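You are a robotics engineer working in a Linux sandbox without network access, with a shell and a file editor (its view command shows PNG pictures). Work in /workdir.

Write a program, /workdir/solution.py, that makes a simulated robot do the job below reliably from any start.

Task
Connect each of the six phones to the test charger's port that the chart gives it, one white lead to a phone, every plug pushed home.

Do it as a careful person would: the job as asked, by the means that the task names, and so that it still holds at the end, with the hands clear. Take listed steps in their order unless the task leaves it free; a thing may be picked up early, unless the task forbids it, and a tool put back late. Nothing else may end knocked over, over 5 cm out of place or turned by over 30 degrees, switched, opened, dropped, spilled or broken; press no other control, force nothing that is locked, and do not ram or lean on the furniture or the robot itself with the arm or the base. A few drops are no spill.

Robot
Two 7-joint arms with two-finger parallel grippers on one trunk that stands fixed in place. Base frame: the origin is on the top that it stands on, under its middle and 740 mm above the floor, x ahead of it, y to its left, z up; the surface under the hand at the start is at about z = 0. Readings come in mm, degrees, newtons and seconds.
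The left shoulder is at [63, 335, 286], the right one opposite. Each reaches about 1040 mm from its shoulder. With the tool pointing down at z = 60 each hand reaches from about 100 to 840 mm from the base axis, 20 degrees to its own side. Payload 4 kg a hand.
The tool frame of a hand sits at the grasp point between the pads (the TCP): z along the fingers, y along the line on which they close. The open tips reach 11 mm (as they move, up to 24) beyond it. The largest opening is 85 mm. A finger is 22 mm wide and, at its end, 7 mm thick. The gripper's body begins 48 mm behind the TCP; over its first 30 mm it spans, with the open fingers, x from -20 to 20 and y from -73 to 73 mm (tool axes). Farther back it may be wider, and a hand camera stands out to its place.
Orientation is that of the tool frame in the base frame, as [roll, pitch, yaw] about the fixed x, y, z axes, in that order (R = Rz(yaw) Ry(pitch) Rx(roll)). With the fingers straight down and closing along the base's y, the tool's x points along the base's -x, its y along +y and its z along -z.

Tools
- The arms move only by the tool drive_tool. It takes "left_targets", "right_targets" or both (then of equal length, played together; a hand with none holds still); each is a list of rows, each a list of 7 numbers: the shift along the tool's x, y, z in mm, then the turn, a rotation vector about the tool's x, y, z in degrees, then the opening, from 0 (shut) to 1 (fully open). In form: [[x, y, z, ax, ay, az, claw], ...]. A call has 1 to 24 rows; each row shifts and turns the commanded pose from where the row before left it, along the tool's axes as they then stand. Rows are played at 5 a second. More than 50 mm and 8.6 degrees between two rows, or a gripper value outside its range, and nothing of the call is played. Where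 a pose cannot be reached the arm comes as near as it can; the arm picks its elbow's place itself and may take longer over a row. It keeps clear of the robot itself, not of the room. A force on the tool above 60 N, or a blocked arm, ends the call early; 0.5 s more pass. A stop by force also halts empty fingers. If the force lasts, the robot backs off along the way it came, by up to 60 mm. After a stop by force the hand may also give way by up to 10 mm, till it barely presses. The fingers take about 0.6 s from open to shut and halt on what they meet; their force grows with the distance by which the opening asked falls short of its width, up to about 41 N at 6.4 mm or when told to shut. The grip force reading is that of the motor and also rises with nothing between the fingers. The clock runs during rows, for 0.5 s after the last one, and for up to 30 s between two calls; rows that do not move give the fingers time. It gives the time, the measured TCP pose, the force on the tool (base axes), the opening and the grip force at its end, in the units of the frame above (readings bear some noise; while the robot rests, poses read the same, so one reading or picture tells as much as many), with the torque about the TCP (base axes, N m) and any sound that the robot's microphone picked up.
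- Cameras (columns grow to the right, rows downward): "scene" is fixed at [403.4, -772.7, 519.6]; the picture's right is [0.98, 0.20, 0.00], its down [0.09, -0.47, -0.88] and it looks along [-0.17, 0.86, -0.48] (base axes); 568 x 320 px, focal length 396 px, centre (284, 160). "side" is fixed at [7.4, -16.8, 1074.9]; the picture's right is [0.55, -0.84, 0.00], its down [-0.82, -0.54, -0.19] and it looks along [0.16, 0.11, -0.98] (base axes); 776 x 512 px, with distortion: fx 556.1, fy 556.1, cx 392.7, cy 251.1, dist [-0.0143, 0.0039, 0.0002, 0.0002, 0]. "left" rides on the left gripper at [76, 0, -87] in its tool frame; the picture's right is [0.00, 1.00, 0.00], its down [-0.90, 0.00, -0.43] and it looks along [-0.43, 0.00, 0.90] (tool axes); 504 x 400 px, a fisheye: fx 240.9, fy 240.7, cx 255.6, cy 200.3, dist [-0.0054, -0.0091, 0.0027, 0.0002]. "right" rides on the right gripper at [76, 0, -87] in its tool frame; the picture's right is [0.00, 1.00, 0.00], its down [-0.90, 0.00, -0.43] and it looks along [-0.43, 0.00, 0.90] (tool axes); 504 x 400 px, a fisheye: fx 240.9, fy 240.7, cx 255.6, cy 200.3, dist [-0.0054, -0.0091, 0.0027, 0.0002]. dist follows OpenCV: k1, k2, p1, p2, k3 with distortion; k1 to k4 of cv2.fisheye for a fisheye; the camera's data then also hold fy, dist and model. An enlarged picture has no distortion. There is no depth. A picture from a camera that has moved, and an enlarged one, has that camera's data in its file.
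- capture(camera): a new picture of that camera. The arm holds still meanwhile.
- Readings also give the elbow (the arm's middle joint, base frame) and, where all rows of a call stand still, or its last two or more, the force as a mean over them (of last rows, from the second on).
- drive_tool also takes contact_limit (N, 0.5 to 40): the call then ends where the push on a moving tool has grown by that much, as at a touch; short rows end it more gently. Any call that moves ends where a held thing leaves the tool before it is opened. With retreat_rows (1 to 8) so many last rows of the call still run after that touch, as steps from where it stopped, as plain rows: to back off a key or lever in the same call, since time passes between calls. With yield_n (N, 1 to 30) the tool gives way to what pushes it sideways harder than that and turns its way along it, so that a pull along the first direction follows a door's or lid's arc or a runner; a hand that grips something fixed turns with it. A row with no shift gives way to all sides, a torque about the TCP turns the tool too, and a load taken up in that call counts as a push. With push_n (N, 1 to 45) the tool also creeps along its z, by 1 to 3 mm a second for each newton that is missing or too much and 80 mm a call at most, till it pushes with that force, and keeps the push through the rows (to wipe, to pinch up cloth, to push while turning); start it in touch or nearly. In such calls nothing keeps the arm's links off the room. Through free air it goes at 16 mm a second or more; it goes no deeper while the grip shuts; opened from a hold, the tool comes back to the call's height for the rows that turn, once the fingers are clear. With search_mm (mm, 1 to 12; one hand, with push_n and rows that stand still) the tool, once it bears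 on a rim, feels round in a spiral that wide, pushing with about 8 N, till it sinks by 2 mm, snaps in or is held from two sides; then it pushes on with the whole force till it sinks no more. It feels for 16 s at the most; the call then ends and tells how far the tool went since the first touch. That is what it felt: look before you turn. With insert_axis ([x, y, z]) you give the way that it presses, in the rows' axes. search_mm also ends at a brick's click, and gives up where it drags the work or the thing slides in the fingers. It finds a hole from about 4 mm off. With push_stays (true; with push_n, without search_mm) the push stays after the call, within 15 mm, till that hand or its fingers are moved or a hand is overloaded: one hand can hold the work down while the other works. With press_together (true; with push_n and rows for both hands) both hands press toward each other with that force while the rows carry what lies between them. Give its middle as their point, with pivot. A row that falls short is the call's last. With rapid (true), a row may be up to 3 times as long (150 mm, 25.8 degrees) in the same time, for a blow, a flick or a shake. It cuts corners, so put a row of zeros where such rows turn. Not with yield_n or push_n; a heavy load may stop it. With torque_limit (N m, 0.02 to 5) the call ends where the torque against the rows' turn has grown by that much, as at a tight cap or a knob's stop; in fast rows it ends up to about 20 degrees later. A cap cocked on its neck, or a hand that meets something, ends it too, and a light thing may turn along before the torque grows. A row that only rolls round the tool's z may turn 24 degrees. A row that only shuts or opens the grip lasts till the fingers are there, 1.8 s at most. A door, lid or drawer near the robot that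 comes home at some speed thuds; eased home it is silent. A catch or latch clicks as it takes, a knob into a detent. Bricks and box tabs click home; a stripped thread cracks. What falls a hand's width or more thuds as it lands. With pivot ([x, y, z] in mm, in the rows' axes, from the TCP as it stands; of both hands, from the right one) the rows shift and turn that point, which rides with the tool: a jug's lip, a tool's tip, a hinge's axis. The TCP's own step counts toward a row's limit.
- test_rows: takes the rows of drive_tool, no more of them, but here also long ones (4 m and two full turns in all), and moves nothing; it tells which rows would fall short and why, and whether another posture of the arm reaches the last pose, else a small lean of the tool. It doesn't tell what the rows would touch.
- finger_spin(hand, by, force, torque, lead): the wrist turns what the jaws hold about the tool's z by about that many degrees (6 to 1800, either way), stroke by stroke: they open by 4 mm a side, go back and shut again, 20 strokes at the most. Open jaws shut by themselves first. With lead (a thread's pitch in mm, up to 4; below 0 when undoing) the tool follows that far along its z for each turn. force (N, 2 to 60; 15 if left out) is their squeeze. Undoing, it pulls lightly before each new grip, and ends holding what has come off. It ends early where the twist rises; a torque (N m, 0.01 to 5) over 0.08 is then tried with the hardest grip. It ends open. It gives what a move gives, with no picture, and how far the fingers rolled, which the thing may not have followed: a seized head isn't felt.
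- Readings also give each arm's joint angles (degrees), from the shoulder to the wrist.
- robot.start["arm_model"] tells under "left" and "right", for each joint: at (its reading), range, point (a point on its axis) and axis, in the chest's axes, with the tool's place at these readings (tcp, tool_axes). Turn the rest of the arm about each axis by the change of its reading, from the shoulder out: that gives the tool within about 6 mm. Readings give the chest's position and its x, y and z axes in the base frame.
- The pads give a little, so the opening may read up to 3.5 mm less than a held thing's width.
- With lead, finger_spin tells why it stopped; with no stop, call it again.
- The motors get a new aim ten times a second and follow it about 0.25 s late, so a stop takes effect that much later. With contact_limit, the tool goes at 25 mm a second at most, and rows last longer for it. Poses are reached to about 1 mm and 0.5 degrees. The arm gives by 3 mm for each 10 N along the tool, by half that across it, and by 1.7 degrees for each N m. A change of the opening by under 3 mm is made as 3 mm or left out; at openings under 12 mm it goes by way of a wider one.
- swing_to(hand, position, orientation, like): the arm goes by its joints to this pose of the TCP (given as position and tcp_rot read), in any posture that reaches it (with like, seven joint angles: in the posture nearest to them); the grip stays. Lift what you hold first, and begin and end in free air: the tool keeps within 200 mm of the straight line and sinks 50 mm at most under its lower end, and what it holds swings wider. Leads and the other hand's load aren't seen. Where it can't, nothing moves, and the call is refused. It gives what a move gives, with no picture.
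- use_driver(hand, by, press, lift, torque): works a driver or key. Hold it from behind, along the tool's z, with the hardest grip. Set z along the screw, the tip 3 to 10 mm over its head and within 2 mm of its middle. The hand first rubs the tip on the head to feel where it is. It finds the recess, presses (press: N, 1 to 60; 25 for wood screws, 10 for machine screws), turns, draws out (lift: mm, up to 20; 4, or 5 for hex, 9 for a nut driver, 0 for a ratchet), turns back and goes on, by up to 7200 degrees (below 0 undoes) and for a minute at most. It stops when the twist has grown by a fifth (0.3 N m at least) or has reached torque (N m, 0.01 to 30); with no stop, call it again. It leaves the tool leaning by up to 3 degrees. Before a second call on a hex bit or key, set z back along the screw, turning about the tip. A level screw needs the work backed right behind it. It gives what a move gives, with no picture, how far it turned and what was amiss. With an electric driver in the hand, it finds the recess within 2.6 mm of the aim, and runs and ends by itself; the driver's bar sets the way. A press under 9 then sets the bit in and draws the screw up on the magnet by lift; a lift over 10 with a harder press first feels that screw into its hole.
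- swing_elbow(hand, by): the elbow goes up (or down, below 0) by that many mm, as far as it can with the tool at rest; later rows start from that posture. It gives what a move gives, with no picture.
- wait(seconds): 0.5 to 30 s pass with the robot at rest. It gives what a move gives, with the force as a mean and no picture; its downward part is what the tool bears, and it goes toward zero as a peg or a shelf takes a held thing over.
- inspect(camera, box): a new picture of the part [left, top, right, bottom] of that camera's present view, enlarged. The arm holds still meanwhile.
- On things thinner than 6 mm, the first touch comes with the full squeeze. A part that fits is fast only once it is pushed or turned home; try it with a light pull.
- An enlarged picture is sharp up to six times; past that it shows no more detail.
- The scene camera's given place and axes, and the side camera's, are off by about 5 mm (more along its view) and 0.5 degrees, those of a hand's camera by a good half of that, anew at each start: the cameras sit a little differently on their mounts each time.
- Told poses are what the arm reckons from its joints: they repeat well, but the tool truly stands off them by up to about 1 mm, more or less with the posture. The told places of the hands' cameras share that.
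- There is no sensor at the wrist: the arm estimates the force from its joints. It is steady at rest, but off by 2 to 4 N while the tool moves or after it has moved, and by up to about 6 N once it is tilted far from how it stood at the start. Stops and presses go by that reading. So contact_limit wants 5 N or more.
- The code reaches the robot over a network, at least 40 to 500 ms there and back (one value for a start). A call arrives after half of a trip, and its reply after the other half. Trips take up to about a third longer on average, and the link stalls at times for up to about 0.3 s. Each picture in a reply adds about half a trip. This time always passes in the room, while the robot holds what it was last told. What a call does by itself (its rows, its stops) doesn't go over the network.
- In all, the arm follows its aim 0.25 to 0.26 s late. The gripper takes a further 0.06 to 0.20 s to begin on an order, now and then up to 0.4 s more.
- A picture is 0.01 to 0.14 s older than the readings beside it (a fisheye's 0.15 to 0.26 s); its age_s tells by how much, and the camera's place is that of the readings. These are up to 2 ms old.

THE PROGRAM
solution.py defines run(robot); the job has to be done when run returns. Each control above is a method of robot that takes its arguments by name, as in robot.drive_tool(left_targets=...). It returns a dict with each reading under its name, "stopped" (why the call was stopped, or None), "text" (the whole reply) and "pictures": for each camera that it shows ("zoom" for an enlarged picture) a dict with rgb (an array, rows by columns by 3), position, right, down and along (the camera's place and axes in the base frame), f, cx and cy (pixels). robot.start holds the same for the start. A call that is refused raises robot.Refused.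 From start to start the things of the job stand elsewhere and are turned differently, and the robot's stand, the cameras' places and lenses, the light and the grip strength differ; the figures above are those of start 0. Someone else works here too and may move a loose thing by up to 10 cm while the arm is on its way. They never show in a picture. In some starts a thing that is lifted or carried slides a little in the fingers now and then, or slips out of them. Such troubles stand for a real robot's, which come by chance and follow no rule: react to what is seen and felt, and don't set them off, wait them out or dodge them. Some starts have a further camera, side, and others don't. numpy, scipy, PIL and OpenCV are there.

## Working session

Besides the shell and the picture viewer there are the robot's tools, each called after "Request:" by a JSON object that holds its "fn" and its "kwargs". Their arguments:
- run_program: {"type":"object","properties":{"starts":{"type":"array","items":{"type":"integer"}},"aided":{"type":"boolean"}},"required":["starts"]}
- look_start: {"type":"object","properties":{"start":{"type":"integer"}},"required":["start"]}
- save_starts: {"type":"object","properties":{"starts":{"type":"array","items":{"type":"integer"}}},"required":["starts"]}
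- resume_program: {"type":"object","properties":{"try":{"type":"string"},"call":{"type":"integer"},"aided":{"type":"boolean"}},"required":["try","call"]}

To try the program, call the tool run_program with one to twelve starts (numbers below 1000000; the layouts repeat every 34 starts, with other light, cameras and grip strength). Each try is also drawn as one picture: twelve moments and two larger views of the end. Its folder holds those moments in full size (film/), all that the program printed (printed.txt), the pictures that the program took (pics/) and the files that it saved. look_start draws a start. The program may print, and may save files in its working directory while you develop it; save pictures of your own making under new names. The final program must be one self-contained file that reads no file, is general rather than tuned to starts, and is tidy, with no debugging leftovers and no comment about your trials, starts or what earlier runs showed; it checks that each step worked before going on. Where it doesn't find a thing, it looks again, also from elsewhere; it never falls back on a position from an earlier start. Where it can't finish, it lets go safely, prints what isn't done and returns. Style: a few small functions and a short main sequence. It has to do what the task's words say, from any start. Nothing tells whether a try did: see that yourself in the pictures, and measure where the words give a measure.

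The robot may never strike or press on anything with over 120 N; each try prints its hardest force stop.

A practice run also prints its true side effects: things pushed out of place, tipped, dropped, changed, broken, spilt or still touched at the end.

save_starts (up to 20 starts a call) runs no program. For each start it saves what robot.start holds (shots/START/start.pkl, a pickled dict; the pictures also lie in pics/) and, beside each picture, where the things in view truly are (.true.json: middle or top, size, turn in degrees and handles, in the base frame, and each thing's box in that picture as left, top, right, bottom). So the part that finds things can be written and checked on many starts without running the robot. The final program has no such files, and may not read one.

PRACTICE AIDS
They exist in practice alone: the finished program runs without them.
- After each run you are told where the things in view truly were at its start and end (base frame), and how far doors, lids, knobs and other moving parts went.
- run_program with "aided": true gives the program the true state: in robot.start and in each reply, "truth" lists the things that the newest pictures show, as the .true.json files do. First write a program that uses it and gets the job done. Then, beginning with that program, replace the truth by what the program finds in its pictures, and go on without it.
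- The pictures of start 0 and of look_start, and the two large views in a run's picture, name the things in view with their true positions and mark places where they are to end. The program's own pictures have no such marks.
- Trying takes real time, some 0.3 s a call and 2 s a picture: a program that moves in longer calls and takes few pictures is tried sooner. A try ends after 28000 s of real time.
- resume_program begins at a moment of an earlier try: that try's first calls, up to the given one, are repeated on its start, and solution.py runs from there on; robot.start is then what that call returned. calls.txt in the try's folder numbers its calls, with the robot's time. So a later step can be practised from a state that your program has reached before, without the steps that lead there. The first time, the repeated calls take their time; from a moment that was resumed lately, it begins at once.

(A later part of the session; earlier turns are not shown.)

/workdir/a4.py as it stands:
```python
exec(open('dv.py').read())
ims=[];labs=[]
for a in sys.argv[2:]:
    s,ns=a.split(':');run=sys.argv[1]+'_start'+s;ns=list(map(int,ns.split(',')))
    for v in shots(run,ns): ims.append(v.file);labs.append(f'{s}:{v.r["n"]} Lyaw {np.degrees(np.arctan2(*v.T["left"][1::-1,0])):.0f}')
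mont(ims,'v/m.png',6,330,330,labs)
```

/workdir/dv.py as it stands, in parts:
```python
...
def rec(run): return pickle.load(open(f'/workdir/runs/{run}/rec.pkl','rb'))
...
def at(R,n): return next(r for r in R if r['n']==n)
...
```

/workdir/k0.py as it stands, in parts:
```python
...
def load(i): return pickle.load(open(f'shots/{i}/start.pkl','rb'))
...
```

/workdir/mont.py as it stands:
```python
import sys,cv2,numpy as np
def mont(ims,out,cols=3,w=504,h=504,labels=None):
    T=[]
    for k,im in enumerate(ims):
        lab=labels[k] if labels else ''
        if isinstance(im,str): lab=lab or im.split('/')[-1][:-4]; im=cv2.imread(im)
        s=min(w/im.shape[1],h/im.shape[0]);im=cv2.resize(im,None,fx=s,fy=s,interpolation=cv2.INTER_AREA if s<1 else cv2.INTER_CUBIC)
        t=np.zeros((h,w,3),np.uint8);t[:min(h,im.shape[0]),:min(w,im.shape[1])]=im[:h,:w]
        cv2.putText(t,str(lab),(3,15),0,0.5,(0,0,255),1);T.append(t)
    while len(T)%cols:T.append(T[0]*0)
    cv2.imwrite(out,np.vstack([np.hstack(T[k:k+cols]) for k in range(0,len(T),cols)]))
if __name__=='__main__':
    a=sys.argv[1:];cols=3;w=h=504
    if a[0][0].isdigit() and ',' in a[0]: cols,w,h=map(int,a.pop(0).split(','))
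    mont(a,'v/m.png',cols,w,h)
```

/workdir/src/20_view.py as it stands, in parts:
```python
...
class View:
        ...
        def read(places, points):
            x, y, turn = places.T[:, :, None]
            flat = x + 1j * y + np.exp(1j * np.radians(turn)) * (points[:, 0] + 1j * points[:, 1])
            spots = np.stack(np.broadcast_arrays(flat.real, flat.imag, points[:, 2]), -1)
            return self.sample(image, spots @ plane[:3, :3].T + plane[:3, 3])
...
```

```bash
cd /workdir && for s in 1 2 7 9 12 13 15; do echo "== $s"; grep -E "socket|held [0-9]|touch|pushed|go home" runs/020_start$s/log.txt | awk '
/socket \[/ {if(line!="")print line; line=$1" sock "$4" "$5" f"$7; next}
/held/ {line=line" |h "$4" "$5" "$6" f"$7; next}
/touch/ {line=line" |t"$4":"$7; next}
/pushed/ {line=line" p"$4":"$7 ($8=="True"?"SNAP":""); next}
/TROUBLE/ {line=line" FAIL"; next}
END{print line}' | tr -d '[]' | cut -c1-230; done
```

```text
== 1
53 sock 467.2 214.7 f2.31 |h 23 0.64 3.52 f1.39 |h 22.90 0.71 3.55 f1.39 |t0:-5.1 p14:-0.48SNAP
73 sock 391.5 210.9 f1.86 |h 23 0.47 -0.30 f1.02 |h 20.90 1.87 -0.85 f1.06 |t0:-4.7 p14:-0.73SNAP
119 sock 467.5 294.3 f2.52 |h 23 0.30 -0.30 f1.23 |h 23.80 -0.23 -0.07 f1.20 |t0:-6.2 p14:-6.2 p20:-6.1 p26:-0.10SNAP
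141 sock 384.2 170.0 f1.87 |h 23 1.25 -0.30 f0.92 |h 23.11 1.19 -0.22 f0.92 |t0:-4.6 p14:-0.50SNAP
186 sock 467.2 134.4 f2.26 |h 23 0.16 -0.41 f1.36 |h 23.50 -0.17 -0.26 f1.36 |t0:-6.8 |t1.50:-5.8 p14:-4.5 p20:-0.48SNAP
209 sock 370.4 86.9 f1.84 |h 23 1.54 -0.04 f1.00 |h 22.30 2.00 -0.22 f1.02 |t0:-7.5 |t1.50:-5.0 p14:-4.2 p20:-3.5 p26:-2.2 p32:-1.43 p38:-0.63 FAIL
227 sock 359.5 88.6 f2.07 |h 23 1.70 18.09 f0.85 |h 20.34 3.40 16.65 f0.97 |t0:-6.8 |t1.50:-4.7 p14:-1.47 p20:0.09SNAP
278 sock 467.6 54.1 f2.12 |h 23 0.93 0.11 f1.37 |h 24.10 0.07 1.33 f1.38 |t0:-6.8 |t1.50:-7.0 |t-1.50:-6.7 |t3:-6.6 |t-3:-6.4 FAIL
296 sock 467.3 54.0 f2.16 |h 23 1.22 1.07 f1.37 |h 24.18 0.44 1.37 f1.38 |t0:-6.6 |t1.50:-6.5 |t-1.50:-6.4 |t3:-6.2 p14:-6.3 p20:-6.2 p26:0.10SNAP
324 sock 368.5 129.9 f2.40 |h 23 2.59 -1.15 f1.09 |h 24.76 1.48 -0.59 f1.05 |t0:-6.0 p14:-4.8 p20:-0.26SNAP
372 sock 467.4 -25.4 f1.89 |h 23 0.38 -0.44 f1.37 |h 23.40 0.10 -0.33 f1.37 |t0:-6.4 |t1.50:-6.2 p14:-4.4 p20:-0.29SNAP
395 sock 343.6 6.4 f2.76 |h 23 1.87 3.26 f0.94 |h 23.43 1.61 3.44 f0.93 |t0:-5.3 p14:-2.1SNAP
470 sock 466.3 -105.5 f2.63 |h 23 2.67 -6.80 f1.29 |h 23.48 2.36 -6.69 f1.29 |t0:-5.2 p14:-0.30SNAP
490 sock 352.0 46.8 f2.52 |h 23 0.89 0.37 f1.11 |h 22.29 1.27 0.41 f1.10 |t0:-5.9 p14:-3.3 p20:-3.3 p26:-0.30SNAP
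== 2
46 sock 468.1 115.0 f2.31 |h 23 0.10 -1.48 f1.35 |h 22.11 0.72 -1.74 f1.35 |t0:-5.7 p14:-4.3 p20:-0.45SNAP
67 sock 353.3 80.8 f1.91 |h 23 -1.63 3.66 f0.91 |h 17.35 2.07 0.48 f1.10 |t0:-5.5 p14:-3.8 p20:0.17SNAP
147 sock 468.3 194.8 f2.31 |h 23 0.78 -0.19 f1.33 |h 22.80 0.92 -0.26 f1.33 |t0:-6.2 p14:-6.2 p20:-6.2 p26:-0.29SNAP
169 sock 353.9 38.7 f1.86 |h 23 2.14 -0.70 f1.04 |h 24.23 1.33 -0.33 f0.99 |t0:-4.8 p14:-1.18SNAP
215 sock 468.4 -45.0 f2.15 |h 23 0.69 -0.81 f1.37 |h 22.51 1.01 -1.00 f1.39 |t0:-6.2 p14:-4.8 p20:-0.98SNAP
236 sock 354.2 -3.1 f1.88 |h 23 2.41 -0.63 f1.10 |h 25.63 0.71 0.19 f1.02 |t0:-5.7 p14:-4.5 p20:-1.37SNAP
287 sock 468.5 35.1 f2.23 |h 23 0.04 0.00 f1.35 |h 21.90 0.75 -0.52 f1.37 |t0:-6.3 |t1.50:-6.1 p14:-4.4 p20:-0.38SNAP
310 sock 354.2 -45.1 f1.88 |h 23 2.05 -0.19 f1.05 |h 24.51 1.15 0.70 f1.04 |t0:-4.2 p14:-0.38SNAP
360 sock 468.1 -125.2 f1.97 |h 23 -0.10 0.93 f1.28 |h 21.90 0.56 1.00 f1.29 |t0:-6.0 p14:-5.9 p20:-2.8 p26:-0.33SNAP
382 sock 355.9 -129.3 f1.87 |h 23 2.21 -0.33 f1.10 |h 24.01 1.55 -0.04 f1.06 |t0:-6.3 p14:-5.3 p20:-1.8SNAP
448 sock 468.9 -205.0 f1.62 |h 23 8.67 10.57 f1.07 |h 31.90 7.32 -8.12 f1.07 |t0:-2.5 p14:5.6 p20:5.6 p26:5.6 p32:7.0 p38:8.0 FAIL
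463 sock 467.7 -205.1 f1.66 |h 23 8.34 5.95 f1.25 |h 16.86 -1.99 -17.99 f0.59 |t0:-8.7 |t1.50:-9.2 |t-1.50:-8.9 |t3:-7.8 |t-3:-8.4 FAIL
481 sock 468.5 -205.0 f1.79 |h 23 8.89 5.07 f1.23 |h 16.80 -0.68 -16.57 f0.53 |t0:-8.1 |t1.50:-8.6 |t-1.50:-8.5 |t3:-8.8 |t-3:-8.6 FAIL
== 7
46 sock 468.1 115.6 f2.29 |h 23 1.59 4.48 f1.36 |h 21.15 2.78 3.96 f1.36 |t0:-6.0 p14:-5.2 p20:-3.8 p26:-0.59SNAP
68 sock 383.1 90.5 f1.92 |h 23 2.41 -0.63 f1.20 |h 24.73 1.31 -0.22 f1.17 |t0:-5.5 p14:-4.6 p20:-0.28SNAP
113 sock 467.9 195.6 f2.38 |h 23 2.09 4.33 f1.31 |h 22.21 2.60 4.11 f1.33 |t0:-5.6 p14:-4.4 p20:-4.4 p26:-0.66SNAP
135 sock 385.6 48.3 f1.91 |h 23 2.65 0.11 f1.16 |h 24.19 1.89 0.41 f1.13 |t0:-4.5 p14:-0.29SNAP
178 sock 468.2 35.8 f2.33 |h 23 -0.30 0.15 f1.28 |h 22.10 0.22 0.19 f1.28 |t0:-4.9 p14:-2.8 p20:-0.40SNAP
199 sock 389.6 -35.3 f1.85 |h 23 2.91 -0.11 f1.28 |h 25.71 1.26 0.78 f1.19 |t0:-6.0 p14:-5.7 p20:-2.5 p26:-0.36SNAP
367 sock 468.5 -44.5 f2.17 |h 23 0.59 2.81 f1.25 |h 23.50 0.27 3.00 f1.25 |t0:-5.9 p14:-2.9 p20:-0.76SNAP
388 sock 387.9 6.1 f1.90 |h 23 -2.24 1.37 f1.25 |h 21.16 -0.99 0.89 f1.31 |t0:-4.1 p14:-3.5 p20:-3.5 p26:-3.4 p32:-3.4 p38:-2.7 FAIL
404 sock 385.1 8.0 f2.77 |h 23 -2.52 5.07 f1.07 |h 17.61 1.07 2.30 f1.20 |t0:-6.8 |t1.50:-6.6 |t-1.50:-5.8 p14:-5.8 p20:-5.7 p26:-5.7 p32:-5.7 p38:0.41SNAP
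457 sock 468.3 -124.3 f2.05 |h 23 1.18 6.76 f1.15 |h 20.62 2.70 6.06 f1.18 |t0:-6.1 p14:-0.61SNAP
477 sock 393.5 -117.7 f1.96 |h 23 2.01 0.56 f1.15 |h 23.28 1.83 0.63 f1.14 |t0:-6.0 p14:-5.6 p20:-4.9 p26:-0.79SNAP
== 9
72 sock 468.0 114.9 f2.17 |h 23 1.53 8.19 f1.16 |h 23.12 1.45 8.23 f1.15 |t0:-6.0 p14:-5.0 p20:-1.6SNAP
93 sock 343.9 94.0 f1.86 |h 23 -0.71 0.96 f1.05 |h 22.22 -0.21 0.63 f1.08 |t0:-4.8 p14:-0.68SNAP
145 sock 468.1 194.9 f2.21 |h 23 1.01 -0.11 f1.29 |h 22.80 1.13 -0.15 f1.30 |t0:-5.5 p14:-4.4 p20:-0.70SNAP
166 sock 352.9 53.2 f1.85 |h 23 0.22 0.30 f0.86 |h 22.20 0.76 -0.04 f0.89 |t0:-4.4 p14:-0.60SNAP
212 sock 467.8 35.0 f2.21 |h 23 0.87 0.85 f1.35 |h 23.29 0.74 0.67 f1.36 |t0:-5.4 p14:-0.62SNAP
232 sock 371.0 -28.6 f1.84 |h 23 -0.69 2.92 f1.06 |h 23.27 -0.87 3.04 f1.06 |t0:-4.5 p14:-0.30SNAP
304 sock 468.4 -45.2 f2.08 |h 23 0.57 5.14 f1.11 |h 22.34 1.01 4.92 f1.12 |t0:-5.8 p14:-4.3 p20:-0.66SNAP
333 sock 361.8 12.1 f1.83 |h 23 6.05 -2.59 f0.77 |h 31.40 4.73 15.51 f0.82 |t0:-4.8 p14:-4.6 p20:-4.3 p26:-3.6 p32:-2.7 p38:-0.99 FAIL
349 sock 362.1 12.0 f1.82 |h 23 4.95 -4.51 f0.71 |h 30.16 0.43 -3.00 f0.71 |t0:-5.9 p14:-5.8 p20:-5.9 p26:-5.1 p32:-3.5 p38:-2.4 FAIL
365 sock 362.3 12.4 f1.80 |h 23 8.90 12.27 f0.73 |h 27.13 6.45 13.90 f0.69 |t0:-7.1 |t1.50:-6.7 |t-1.50:-7.5 |t3:-6.3 |t-3:-7.7 FAIL
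384 sock 362.1 12.5 f1.83 |h 23 8.85 13.14 f0.90 |h 26.68 6.76 14.97 f0.86 |t0:-7.0 |t1.50:-6.1 |t-1.50:-7.1 |t3:-5.9 |t-3:-7.2 FAIL
403 sock 362.0 12.4 f1.83 |h 23 4.27 -4.66 f0.87 |h 29.02 0.40 -3.41 f0.91 |t0:-6.3 p14:-5.9 p20:-5.7 p26:-4.2 p32:-2.4 p38:-1.07 FAIL
419 sock 362.2 11.9 f1.84 |h 23 3.87 -3.78 f0.90 |h 28.31 0.52 -2.44 f0.86 |t0:-4.8 p14:-0.57SNAP
== 12
46 sock 468.0 115.5 f2.30 |h 23 0.18 1.07 f1.35 |h 23.10 0.10 1.15 f1.35 |t0:-5.2 p14:-3.6 p20:-0.43SNAP
67 sock 343.9 111.7 f1.98 |h 23 3.13 -0.70 f1.07 |h 25.24 1.67 0.04 f1.02 |t0:-4.5 p14:-2.8 p20:-0.16SNAP
112 sock 467.7 195.7 f2.41 |h 23 0.59 7.46 f1.19 |h 21.32 1.73 6.65 f1.24 |t0:-5.3 p14:-3.3 p20:-0.27SNAP
133 sock 353.4 71.2 f2.02 |h 23 0.23 -0.04 f1.10 |h 23.20 0.10 0.00 f1.09 |t0:-7.0 |t1.50:-6.3 p14:-5.2 p20:-3.3 p26:-0.20SNAP
237 sock 467.9 35.6 f2.33 |h 23 -0.51 1.33 f1.29 |h 22.02 0.13 1.15 f1.26 |t0:-5.1 p14:-1.22SNAP
257 sock 372.3 -10.9 f1.99 |h 23 1.35 0.22 f1.09 |h 24.19 0.56 0.63 f1.06 |t0:-6.2 p14:-6.2 p20:-6.2 p26:-6.0 p32:0.43SNAP
310 sock 468.0 -44.4 f2.18 |h 23 6.60 6.17 f1.03 |h 16.72 5.86 -13.11 f0.73 |t0:-9.5 |t1.50:-9.3 |t-1.50:-5.6 p14:-5.6 p20:-5.4 p26:-4.0 p32:-1.03 p38:2.6 FAIL
329 sock 468.2 -43.8 f0.53 FAIL
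332 sock 467.3 -44.6 f0.50 FAIL
428 sock 467.6 -44.5 f2.26 |h 23 1.27 0.81 f1.27 |h 22.48 1.74 0.26 f1.28 |t0:-5.5 p14:-4.2 p20:-0.52SNAP
449 sock 362.9 30.3 f2.06 |h 23 0.57 7.35 f0.99 |h 19.52 2.61 4.55 f1.08 |t0:-6.3 p14:-6.2 p20:-6.1 p26:-6.0 p32:-5.9 p38:0.35SNAP
== 13
45 sock 467.4 315.5 f2.43 |h 23 -0.24 -0.81 f1.36 |h 23.00 -0.24 -0.85 f1.36 |t0:-4.8 p14:-0.78SNAP
65 sock 374.4 283.6 f1.97 |h 23 0.67 -0.22 f0.97 |h 22.70 0.88 -0.30 f0.98 |t0:-6.0 p14:-4.3 p20:-1.20SNAP
137 sock 467.5 395.7 f2.59 |h 23 0.57 0.07 f1.34 |h 24.40 -0.39 0.44 f1.33 |t0:-5.6 p14:-1.8SNAP
157 sock 379.1 241.5 f1.94 |h 23 1.65 0.26 f1.11 |h 23.09 1.59 0.30 f1.11 |t0:-4.8 p14:-0.20SNAP
206 sock 467.3 235.6 f2.39 |h 23 -0.33 -0.30 f1.20 |h 24.30 -1.22 0.11 f1.20 |t0:-5.9 p14:-4.1 p20:-0.11SNAP
227 sock 387.7 158.4 f1.91 |h 23 -0.16 0.63 f1.04 |h 21.10 1.11 -0.04 f1.11 |t0:-5.8 p14:-5.0 p20:-1.50SNAP
282 sock 467.7 155.8 f2.18 |h 23 -0.98 0.07 f1.34 |h 22.90 -0.92 0.00 f1.34 |t0:-5.1 p14:-2.1 p20:-0.40SNAP
303 sock 384.4 199.7 f1.98 |h 23 -0.72 0.48 f1.18 |h 21.31 0.44 -0.07 f1.22 |t0:-6.1 p14:-4.5 p20:-0.29SNAP
373 sock 467.6 75.3 f2.00 |h 23 1.44 4.29 f0.94 |h 19.46 3.93 3.70 f0.92 |t0:-14.1 |t1.50:-14.0 |t-1.50:-14.0 |t3:-12.7 |t-3:-0.54 p14:1.44 p20:1.45 p26:1.44 p32:1.44 p38:1.6 FAIL
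396 sock 467.7 75.4 f2.12 |h 23 2.62 5.33 f0.96 |h 16.66 6.53 4.51 f0.93 |t0:-1.32 p14:-1.47 p20:-1.36 p26:-1.37 p32:-0.86 p38:-0.79 FAIL
454 sock 468.0 74.4 f2.05 |h 23 0.44 1.00 f1.37 |h 22.70 0.63 0.96 f1.37 |t0:-5.6 p14:-4.6 p20:-1.42SNAP
475 sock 397.4 75.0 f1.91 |h 23 1.09 0.15 f1.10 |h 23.80 0.57 0.44 f1.09 |t0:-5.9 p14:-4.5 p20:-0.79SNAP
== 15
45 sock 418.0 115.0 f2.36 |h 23 0.38 0.07 f1.38 |h 21.60 1.33 -0.30 f1.40 |t0:-6.8 |t1.50:-5.5 p14:-4.9 p20:-0.69SNAP
68 sock 320.9 112.8 f1.97 |h 23 -0.12 1.41 f1.06 |h 22.01 0.38 0.41 f1.10 |t0:-5.8 p14:-5.7 p20:-2.2 p26:-0.49SNAP
117 sock 417.8 195.1 f2.40 |h 23 0.58 0.30 f1.26 |h 21.70 1.46 -0.07 f1.29 |t0:-5.7 p14:-4.3 p20:-0.40SNAP
138 sock 325.2 71.6 f1.81 |h 23 -0.42 1.74 f1.00 |h 22.02 0.04 0.48 f1.01 |t0:-5.8 p14:-5.1 p20:-1.08SNAP
185 sock 418.0 34.9 f2.33 |h 23 -0.36 0.96 f1.38 |h 20.91 0.99 0.63 f1.40 |t0:-6.2 p14:-2.5 p20:-0.60SNAP
206 sock 336.9 -12.2 f1.74 |h 23 -1.41 1.26 f0.99 |h 21.54 -0.42 0.78 f0.99 |t0:-5.9 p14:-5.2 p20:-0.37SNAP
252 sock 417.6 -45.1 f2.15 |h 23 0.44 0.07 f1.35 |h 22.30 0.85 0.07 f1.34 |t0:-6.5 |t1.50:-7.0 |t-1.50:-6.8 |t3:-6.1 p14:-5.6 p20:-2.5 p26:-0.40SNAP
280 sock 330.9 29.5 f1.85 |h 23 -0.07 1.48 f1.05 |h 21.71 0.76 0.96 f1.08 |t0:-4.5 p14:-0.38SNAP
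347 sock 418.1 -124.9 f2.00 |h 23 8.00 4.81 f1.03 |h 16.11 4.30 1.19 f0.96 |t0:-8.9 |t1.50:-9.3 |t-1.50:-9.0 |t3:-8.8 |t-3:-9.0 FAIL
365 sock 418.1 -124.6 f1.97 |h 23 -0.95 1.52 f0.88 |h 21.83 -0.17 1.33 f0.89 |t0:-7.0 |t1.50:-7.4 |t-1.50:-6.9 |t3:-6.0 p14:-5.3 p20:-5.3 p26:-4.9 p32:-3.4 p38:2.4 FAIL
386 sock 417.8 -125.4 f1.99 |h 23 -2.24 -13.97 f0.88 |h 16.15 2.22 -14.29 f0.88 |t0:-2.9 p14:-2.9 p20:-2.9 p26:-2.8 p32:-1.9 p38:1.8 FAIL
```

```bash
cd /workdir && show(){ echo "== $1"; awk -v a=$2 -v b=$3 '$1>=a && $1<=b' runs/020_start$1/log.txt | grep -v "plugs " | cut -c1-150; }; show 2 400 448; show 9 305 333; show 12 262 310;  show 13 330 373; show 15 300 347; python3 a4.py 020 2:448 9:333 12:310 13:373 15:347 1:209,227 7:388,404 15:365,386 1:278
```

```text
== 2
407   907 pick [127.8 61.8 -66.2 0.00] ([127.2 63.6 -66.2 0.00]) (0.00 180.00 -20.00 -35) [0.00 -0.00 -0.00]
410   912 closed left [13.1]
422   966 pick [233.0 51.2 57.3 1.00] ([233.9 49.8 57.8 1.00]) () [0.00 0.00 0.00]
425   971 closed right [13.1]
431   988 held by right [-0.42 0.37 -2.3] 0.46
433   992 closed left [13.1]
443  1019 hanging at [4.8 5.7 2.6] -24 0.77
445  1023 closed right [7.6]
448  1027 socket [468.9 -205.0 146.5] 1.62
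448  1027 held 23 8.67 10.57 1.07
== 9
306   751 held 22.34 1.01 4.92 1.12
309   756 touch 0 [0.32 -0.09 -5.8]
310   757 pushed 14 [0.44 -0.29 -4.3] False None
311   759   ! drive_tool  heard: snap
311   759 pushed 20 [1.16 -0.19 -0.66] True None
317   773 held by right [-0.58 0.19 -4.1] 0.34
319   779 closed left [14.1]
321   782 TROUBLE 3 pass_second_plug the left hand did not get the plug
325   785 held by right [-0.17 0.65 -7.7] 0.34
327   790 closed left [13.4]
331   796 charger [366.5 -11.0 11.4] 1.38
333   798 socket [361.8 12.1 38.5] 1.83
333   798 held 23 6.05 -2.59 0.77
== 12
262   639 touch 0 [-0.77 -0.26 -6.2]
263   641 pushed 14 [-0.77 -0.26 -6.2] False None
264   642 pushed 20 [-0.77 -0.26 -6.2] False None
265   644 pushed 26 [-1.21 -0.56 -6.0] False None
266   646   ! drive_tool  heard: snap
266   646 pushed 32 [-2.4 0.18 0.43] True None
284   714 pick [234.2 27.1 88.0 1.00] ([237.3 31.6 85.8 1.00]) () [0.00 0.00 0.00]
287   720 closed right [13.3]
293   744 held by right [-1.42 0.00 5.9] 0.27
295   749 closed left [13.3]
305   776 hanging at [9.8 0.47 6.2] -12 0.70
307   782 closed right [7.2]
310   786 socket [468.0 -44.4 146.5] 2.18
310   786 held 23 6.60 6.17 1.03
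== 13
331   705 pick [323.0 410.4 -119.1 0.00] ([321.5 408.2 -118.7 0.00]) (0.00 0.00 -20.00 0) [-0.00 -0.00 -0.00]
334   710 closed left [13.1]
346   755 pick [232.5 38.7 67.1 1.00] ([232.6 39.2 67.1 1.00]) () [0.00 0.00 0.00]
349   760 closed right [12.9]
355   777 held by right [1.00 1.7 -1.42] 0.45
357   781 closed left [12.9]
368   811 hanging at [14.6 -1.6 5.2] 24 0.79
370   816 closed right [7.6]
373   820 socket [467.6 75.3 146.5] 2.00
373   820 held 23 1.44 4.29 0.94
== 15
305   665 pick [194.2 -181.4 78.7 0.00] ([193.0 -180.7 78.2 0.00]) (0.00 0.00 0.00 0) [0.00 0.00 0.00]
308   671 closed left [13.1]
321   715 pick [231.8 43.7 55.6 1.00] ([231.5 43.9 56.0 1.00]) () [0.00 0.00 0.00]
324   721 closed right [12.7]
330   738 held by right [-0.33 0.28 0.50] 0.50
332   742 closed left [12.7]
342   767 hanging at [1.22 4.2 3.5] -24 0.75
344   772 closed right [7.6]
347   775 socket [418.1 -124.9 146.5] 2.00
347   775 held 23 8.00 4.81 1.03
```

View /workdir/v/m.png

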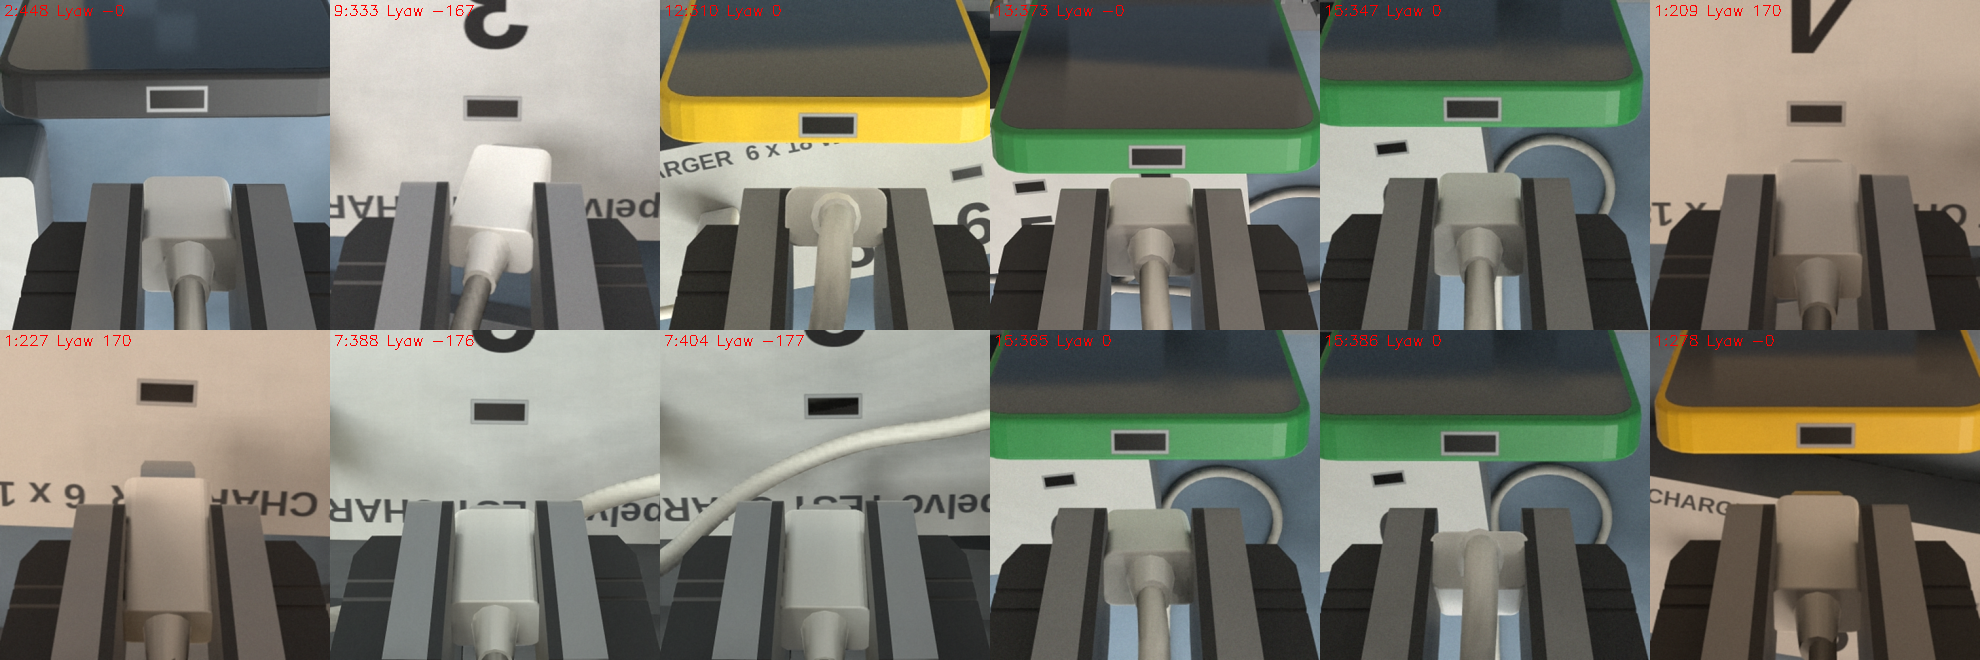

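```bash
cd /workdir && python3 a4.py 020 2:422,430,431,440,443,448 12:284,292,293,302,305,310 13:346,354,355,365,368,373 15:321,329,330,339,342,347 13:255,263,264,274,277,282 2>&1 | tail -3; grep -n "" runs/020_start13/calls.txt | sed -n 250,282p | cut -c1-100
```

```text
250:250 517.9 s swing_to
251:251 518.0 s capture
252:252 523.5 s swing_to
253:253 525.6 s drive_tool
254:254 534.0 s swing_to
255:255 534.1 s capture
256:256 536.2 s drive_tool
257:257 537.4 s drive_tool
258:258 538.6 s drive_tool
259:259 542.1 s drive_tool
260:260 555.4 s swing_to
261:261 560.2 s swing_to
262:262 561.6 s drive_tool
263:263 561.7 s inspect
264:264 561.8 s inspect
265:265 564.6 s drive_tool
266:266 566.0 s drive_tool
267:267 567.2 s drive_tool
268:268 568.4 s drive_tool
269:269 574.1 s swing_to
270:270 579.0 s swing_to
271:271 586.4 s swing_to
272:272 588.1 s drive_tool
273:273 592.7 s wait
274:274 592.7 s inspect
275:275 594.0 s drive_tool
276:276 595.1 s wait
277:277 595.2 s inspect
278:278 598.1 s drive_tool
279:279 599.5 s drive_tool
280:280 601.5 s drive_tool
281:281 602.6 s drive_tool
282:282 602.7 s inspect
```

View /workdir/v/m.png

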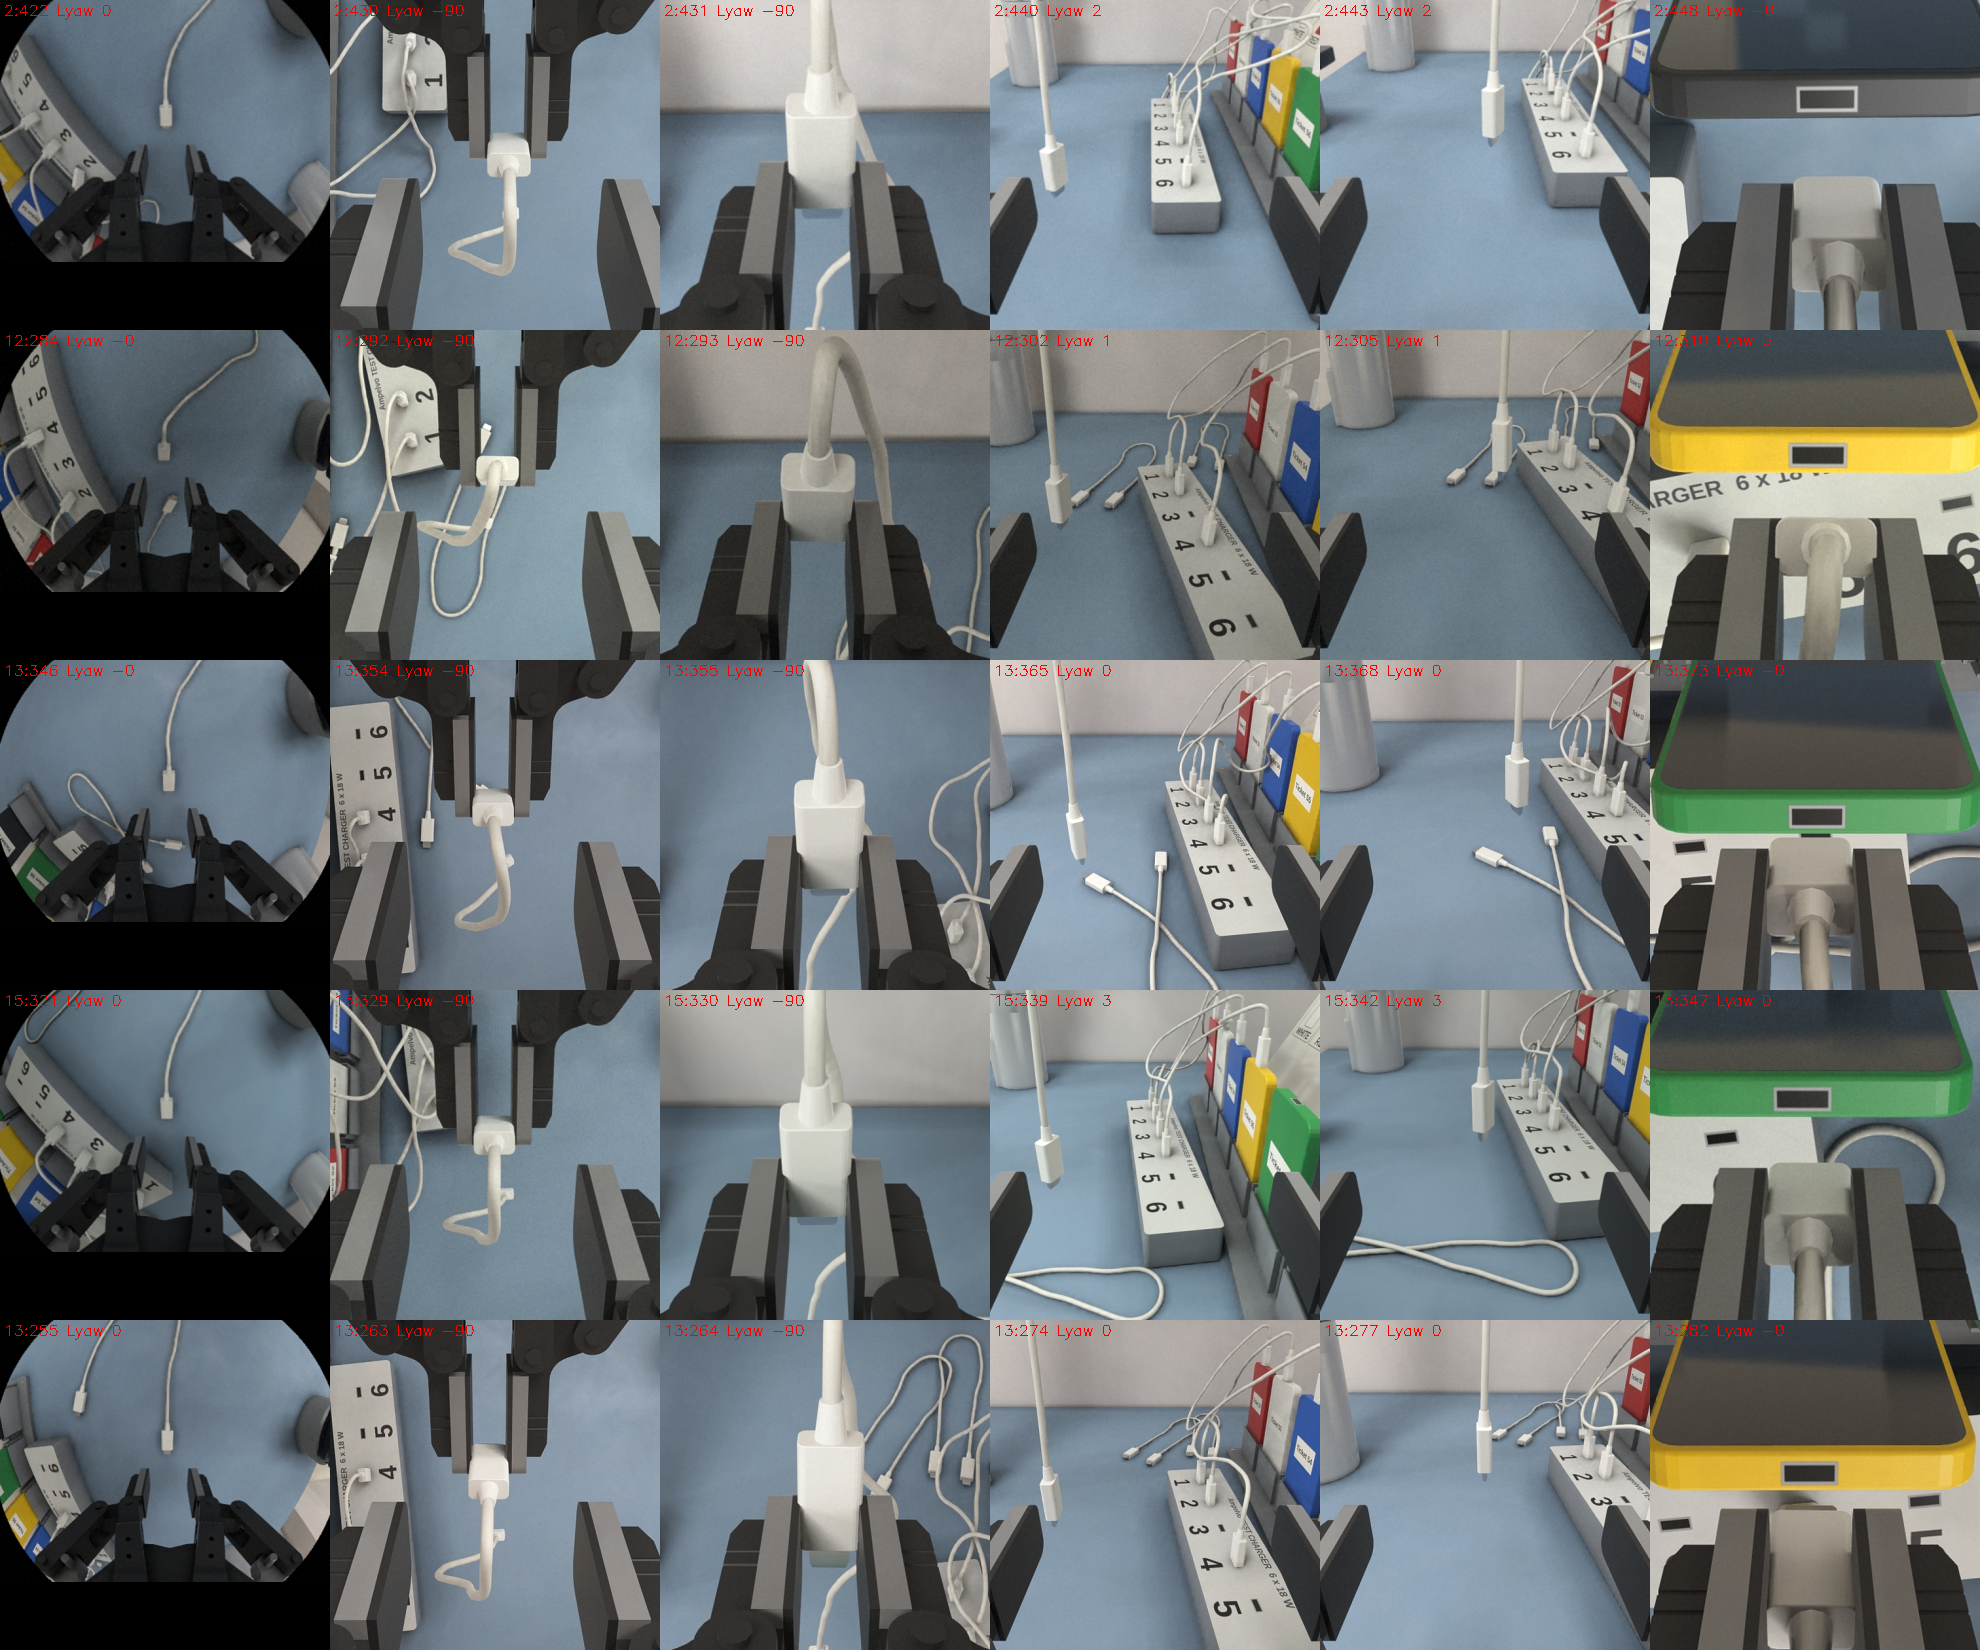

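```bash
cd /workdir && ls runs/020_start11 runs/020_start11/film; show(){ echo "== $1"; awk -v a=$2 -v b=$3 '$1>=a && $1<=b' runs/020_start$1/log.txt | grep -v -E "socket|held [0-9]|touch|pushed|charger \[" | cut -c1-${4:-130}; }; show 11 0 200 150; show 12 135 235
```

```text
runs/020_start11:
calls.txt
film
film.png
log.txt
pics
printed.txt
rec.pkl
solution.py
state.pkl

runs/020_start11/film:
00_0s.png
01_54s.png
02_121s.png
03_176s.png
04_245s.png
05_397s.png
06_550s.png
07_872s.png
08_1021s.png
09_1203s.png
10_1491s.png
11_1736s.png
== 11
  4    14 survey [470.0 295.1 -0.75] 1.73 0.83 [356.9 305.3 -1.45] 1.76
  6    18 survey [472.6 293.8 0.75] 1.67 0.98 [358.3 308.0 -1.19] 1.71
  9    25 calibrate left [-0.19 -3.4 -4.9] 3.91
 12    41 calibrate right [3.0 -1.5 -1.04] 4.37
 12    41 None
 16    49 plugs right ([232.7 135.2 95.6 1.00] [304.1 43.2 89.3 1.00] [191.1 130.6 95.6 0.00] [262.0 43.1 89.3 0.00] [388.6 58.8 82.7 0.00] [429.8 51.
 19    57 pick [262.0 43.1 89.3 0.00] ([261.3 43.5 89.8 0.00]) () [0.00 0.00 0.00]
 22    64 closed right [12.8]
 28    89 held by right [0.75 -0.56 2.2] 0.59
 30    94 closed left [13.2]
 41   124 hanging at [-2.6 -5.4 -2.2] -12 0.64
 43   130 closed right [7.6]
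 53   146   ! drive_tool  heard: snap
 59   159 held by right [0.33 0.09 -0.92] 0.42
 61   164 closed left [14.0]
 63   168 TROUBLE 1 pass_second_plug the left hand did not get the plug
 68   172 held by right [0.33 0.74 -0.83] 0.42
 70   177 closed left [14.0]
 72   180 TROUBLE 1 pass_second_plug the left hand did not get the plug
 77   185 held by right [0.33 0.56 -0.92] 0.42
 79   190 closed left [14.0]
 81   193 TROUBLE 1 pass_second_plug the left hand did not get the plug
 86   197 held by right [0.42 0.83 -0.83] 0.43
 88   202 closed left [14.0]
 90   205 TROUBLE 1 pass_second_plug the left hand did not get the plug
 95   210 held by right [0.42 0.56 -0.92] 0.43
 97   215 closed left [14.0]
 99   218 TROUBLE 1 pass_second_plug the left hand did not get the plug
104   222 held by right [0.25 0.74 -0.83] 0.43
106   228 closed left [13.6]
118   245   ! drive_tool  heard: snap
126   272 plugs right ([232.6 136.3 95.1 1.00] [190.8 131.8 96.0 0.00] [388.2 60.2 83.1 0.00] [429.6 53.4 83.6 1.00])
129   294 pick [190.8 131.8 96.0 0.00] ([190.4 132.0 96.0 0.00]) () [-0.00 0.00 0.00]
132   300 closed right [12.8]
138   324 held by right [0.33 -0.19 0.25] 0.62
140   329 closed left [12.8]
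151   359 hanging at [-3.2 -8.5 -1.20] 12 0.71
153   364 closed right [7.6]
163   380   ! drive_tool  heard: snap
169   392 held by right [0.08 -0.74 -0.58] 0.50
171   398 closed left [13.2]
184   418   ! drive_tool  heard: snap
192   444 plugs right ([388.0 59.6 83.1 0.00] [429.5 53.8 82.7 1.00])
195   465 pick [388.0 59.6 83.1 0.00] ([387.5 60.0 83.6 0.00]) () [0.00 0.00 0.00]
198   472 closed right [13.2]
== 12
143   341   ! drive_tool  heard: snap
150   361 plugs right ([377.4 -230.9 64.4 0.00] [414.1 -249.9 64.0 1.00])
153   372 pick [377.4 -230.9 64.4 0.00] ([380.2 -231.9 65.3 0.00]) () [0.00 0.00 0.00]
156   378 closed right [12.9]
163   399 held by right [-7.4 -0.09 9.8] 0.45
165   408 closed left [35.3]
167   411 TROUBLE 4 pass_first_plug the left hand did not get the plug
171   414 held by right [-4.3 0.09 6.8] 0.45
173   423 closed left [25.5]
175   426 TROUBLE 4 pass_first_plug the left hand did not get the plug
179   429 held by right [-7.0 0.09 9.2] 0.45
181   438 closed left [25.5]
183   441 TROUBLE 4 pass_first_plug the left hand did not get the plug
185   446   REFUSED swing_to it found no way there; nothing moved [86.3 -3.8 40.4 111.3 117.5 -40.8 -96.3] [79.9 -37.1 -3.7 136.5 
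185   446   REFUSED swing_to it found no way there; nothing moved [86.3 -3.8 40.4 111.3 117.5 -40.8 -96.3] [99.8 -29.6 41.2 126.0 
193   480 survey [475.0 -3.7 0.00] 1.50 0.96 [375.0 9.5 12.7] 1.48
195   483 survey [472.4 -85.9 0.75] 1.38 0.96 [373.0 8.3 14.1] 1.52
197   488 survey [475.9 -4.3 -0.75] 1.58 0.91 [372.3 5.8 13.1] 1.45
199   492 survey [471.1 -85.5 2.2] 1.38 0.84 [372.9 8.0 14.0] 1.50
201   496 survey [474.1 -5.8 -0.75] 1.62 0.82 [373.6 6.7 14.0] 1.47
201   496 TROUBLE 4 start_over the phones, the chart and the charger were not all found
205   509 plugs right ([180.5 -295.9 -97.3 1.00])
208   522 plugs right ([228.3 110.7 -114.2 1.00] [306.5 220.2 -98.2 0.00] [265.1 92.3 -114.2 0.00] [234.7 27.6 87.6 1.00] [263.0 2
211   529 pick [306.5 220.2 -98.2 0.00] ([308.9 220.8 -97.8 0.00]) () [-3.2 -23.8 -0.00]
214   537 closed right [13.3]
220   552 held by right [-2.0 0.09 -0.92] 0.50
222   557 closed left [12.9]
232   584 hanging at [-0.33 11.9 -0.24] 0 0.74
234   590 closed right [7.2]
```

```bash
cd /workdir && python3 -c "
exec(open('dv.py').read())
R=rec('020_start13')
for n in (255,346,355,373,282):
    r=at(R,n)
    print(n,[t for t in r['truth'] if 'plug' in t['name']][:1] if n==255 else '')
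"; ls shots/0/pics; python3 -c "
import json;d=json.load(open('/workdir/shots/0/pics/000_side.true.json'));print(json.dumps(d)[:900])"
```

```text
255 [{'name': 'charging lead plug', 'centre': [389.0, 158.0, 51.0], 'size': [13.0, 8.0, 38.0], 'yaw': -85.0, 'tilt': 1, 'foot_top_z': [32.0, 71.0]}]
346 
355 
373 
282 
000_left.json
000_left.png
000_left.true.json
000_right.json
000_right.png
000_right.true.json
000_scene.json
000_scene.png
000_scene.true.json
000_side.json
000_side.png
000_side.true.json
{"time_s": 0.0, "things": [{"name": "white charging lead", "centre": [184.0, 283.0, 2.0], "corners": [[170.0, 355.0, 2.0], [158.0, 199.0, 4.0], [199.0, 187.0, 4.0], [199.0, 359.0, 2.0]], "top_z": 4.0, "box": [279, 178, 356, 239]}, {"name": "charging lead plug", "centre": [154.0, 182.0, 4.0], "size": [13.0, 8.0, 38.0], "yaw": -16.0, "tilt": 90, "foot_top_z": [0.0, 8.0], "box": [340, 237, 354, 254]}, {"name": "charging lead plug", "centre": [194.0, 170.0, 4.0], "size": [13.0, 8.0, 38.0], "yaw": -16.0, "tilt": 90, "foot_top_z": [0.0, 8.0], "box": [355, 224, 370, 240]}, {"name": "white charging lead", "centre": [239.0, 362.0, 2.0], "corners": [[211.0, 273.0, 4.0], [253.0, 270.0, 4.0], [257.0, 438.0, 2.0], [231.0, 437.0, 2.0]], "top_z": 4.0, "box": [263, 136, 337, 197]}, {"name": "charging lead plug", "centre": [210.0, 256.0, 4.0], "size": [13.0, 8.0, 38.0], "yaw": -4.0, "tilt": 90, "foot_top
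```

```bash
cd /workdir && awk '$1>=198 && $1<=420' runs/020_start11/log.txt | grep -v -E "socket|held [0-9]|touch|pushed|charger \[|survey|REFUSED" | cut -c1-170 | head -60; python3 a4.py 020 11:58,59,67,68,113 12:153,162,163 9:316,317,324,325
```

```text
198   472 closed right [13.2]
204   496 held by right [-0.00 -0.46 2.2] 0.59
206   501 closed left [12.8]
217   533 hanging at [-5.3 1.7 -1.9] -12 0.72
219   540 closed right [7.6]
228   554   ! drive_tool  heard: snap
234   568 held by right [0.17 0.46 -2.3] 0.46
236   573 closed left [12.8]
249   592   ! drive_tool  heard: snap
258   623 plugs right ()
261   636 plugs right ([199.0 406.3 -89.8 1.00] [240.8 406.8 -89.8 0.00] [157.9 437.6 -81.8 0.00] [116.6 431.5 -82.2 1.00])
265   648 plugs left ([244.7 408.3 -90.7 0.00] [202.9 408.0 -90.7 1.00] [161.6 439.9 -82.7 0.00] [119.8 434.5 -82.7 1.00] [414.3 505.0 -108.0 0.00] [374.7 518.3 -112.9 1.
269   667 pick [244.7 408.3 -90.7 0.00] ([243.3 405.9 -89.8 1.00]) (0.00 180.00 20.00 0) [0.00 -0.00 -0.00]
272   673 closed left [13.2]
281   718 plugs right ([231.1 37.1 65.8 1.00])
284   737 pick [231.1 37.1 65.8 1.00] ([230.6 38.8 67.1 1.00]) () [0.00 0.00 0.00]
287   742 closed right [13.2]
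293   760 held by right [-1.8 -0.19 1.7] 0.48
295   765 closed left [12.8]
306   796 hanging at [13.6 1.32 8.6] -12 0.74
308   801 closed right [7.6]
318   817   ! drive_tool  heard: snap
324   832 held by right [0.00 -2.3 -0.75] 0.49
326   838 closed left [13.2]
339   857   ! drive_tool  heard: snap
348   881 plugs right ()
353   897 plugs right ([158.3 437.5 -81.8 0.00] [117.0 431.7 -82.2 1.00])
357   908 plugs left ([162.0 439.3 -82.7 0.00] [120.4 434.0 -82.7 1.00] [414.5 505.1 -108.0 1.00])
362   928 pick [414.5 505.1 -108.0 1.00] () (0.00 180.00 -20.00 35)
362   928 TROUBLE 6 take_lead the plug is no longer there
367   951 plugs right ()
370   964 plugs right ([157.7 437.6 -81.8 0.00] [116.4 431.7 -82.2 1.00])
374   975 plugs left ([162.3 439.5 -81.8 0.00] [120.8 433.5 -83.1 1.00] [415.1 505.0 -108.4 3.0])
379   995 pick [415.1 505.0 -108.4 3.0] () (0.00 180.00 -20.00 35)
379   995 TROUBLE 6 take_lead the plug is no longer there
384  1017 plugs right ()
387  1030 plugs right ([158.5 437.9 -81.8 0.00] [117.1 431.7 -82.2 1.00])
391  1042 plugs left ([161.9 439.3 -82.2 0.00] [120.2 434.2 -83.6 1.00] [414.3 504.7 -108.0 5.0])
396  1062 pick [414.3 504.7 -108.0 5.0] () (0.00 180.00 -20.00 35)
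396  1062 TROUBLE 6 take_lead the plug is no longer there
401  1084 plugs right ()
404  1097 plugs right ([158.2 437.5 -81.8 0.00] [116.8 431.6 -82.7 1.00])
408  1108 plugs left ([161.5 439.5 -83.1 0.00] [120.2 434.1 -83.6 1.00] [414.2 505.1 -108.4 7.0])
413  1127 pick [414.2 505.1 -108.4 7.0] () (0.00 180.00 -20.00 35)
413  1127 TROUBLE 6 take_lead the plug is no longer there
418  1150 plugs right ()
```

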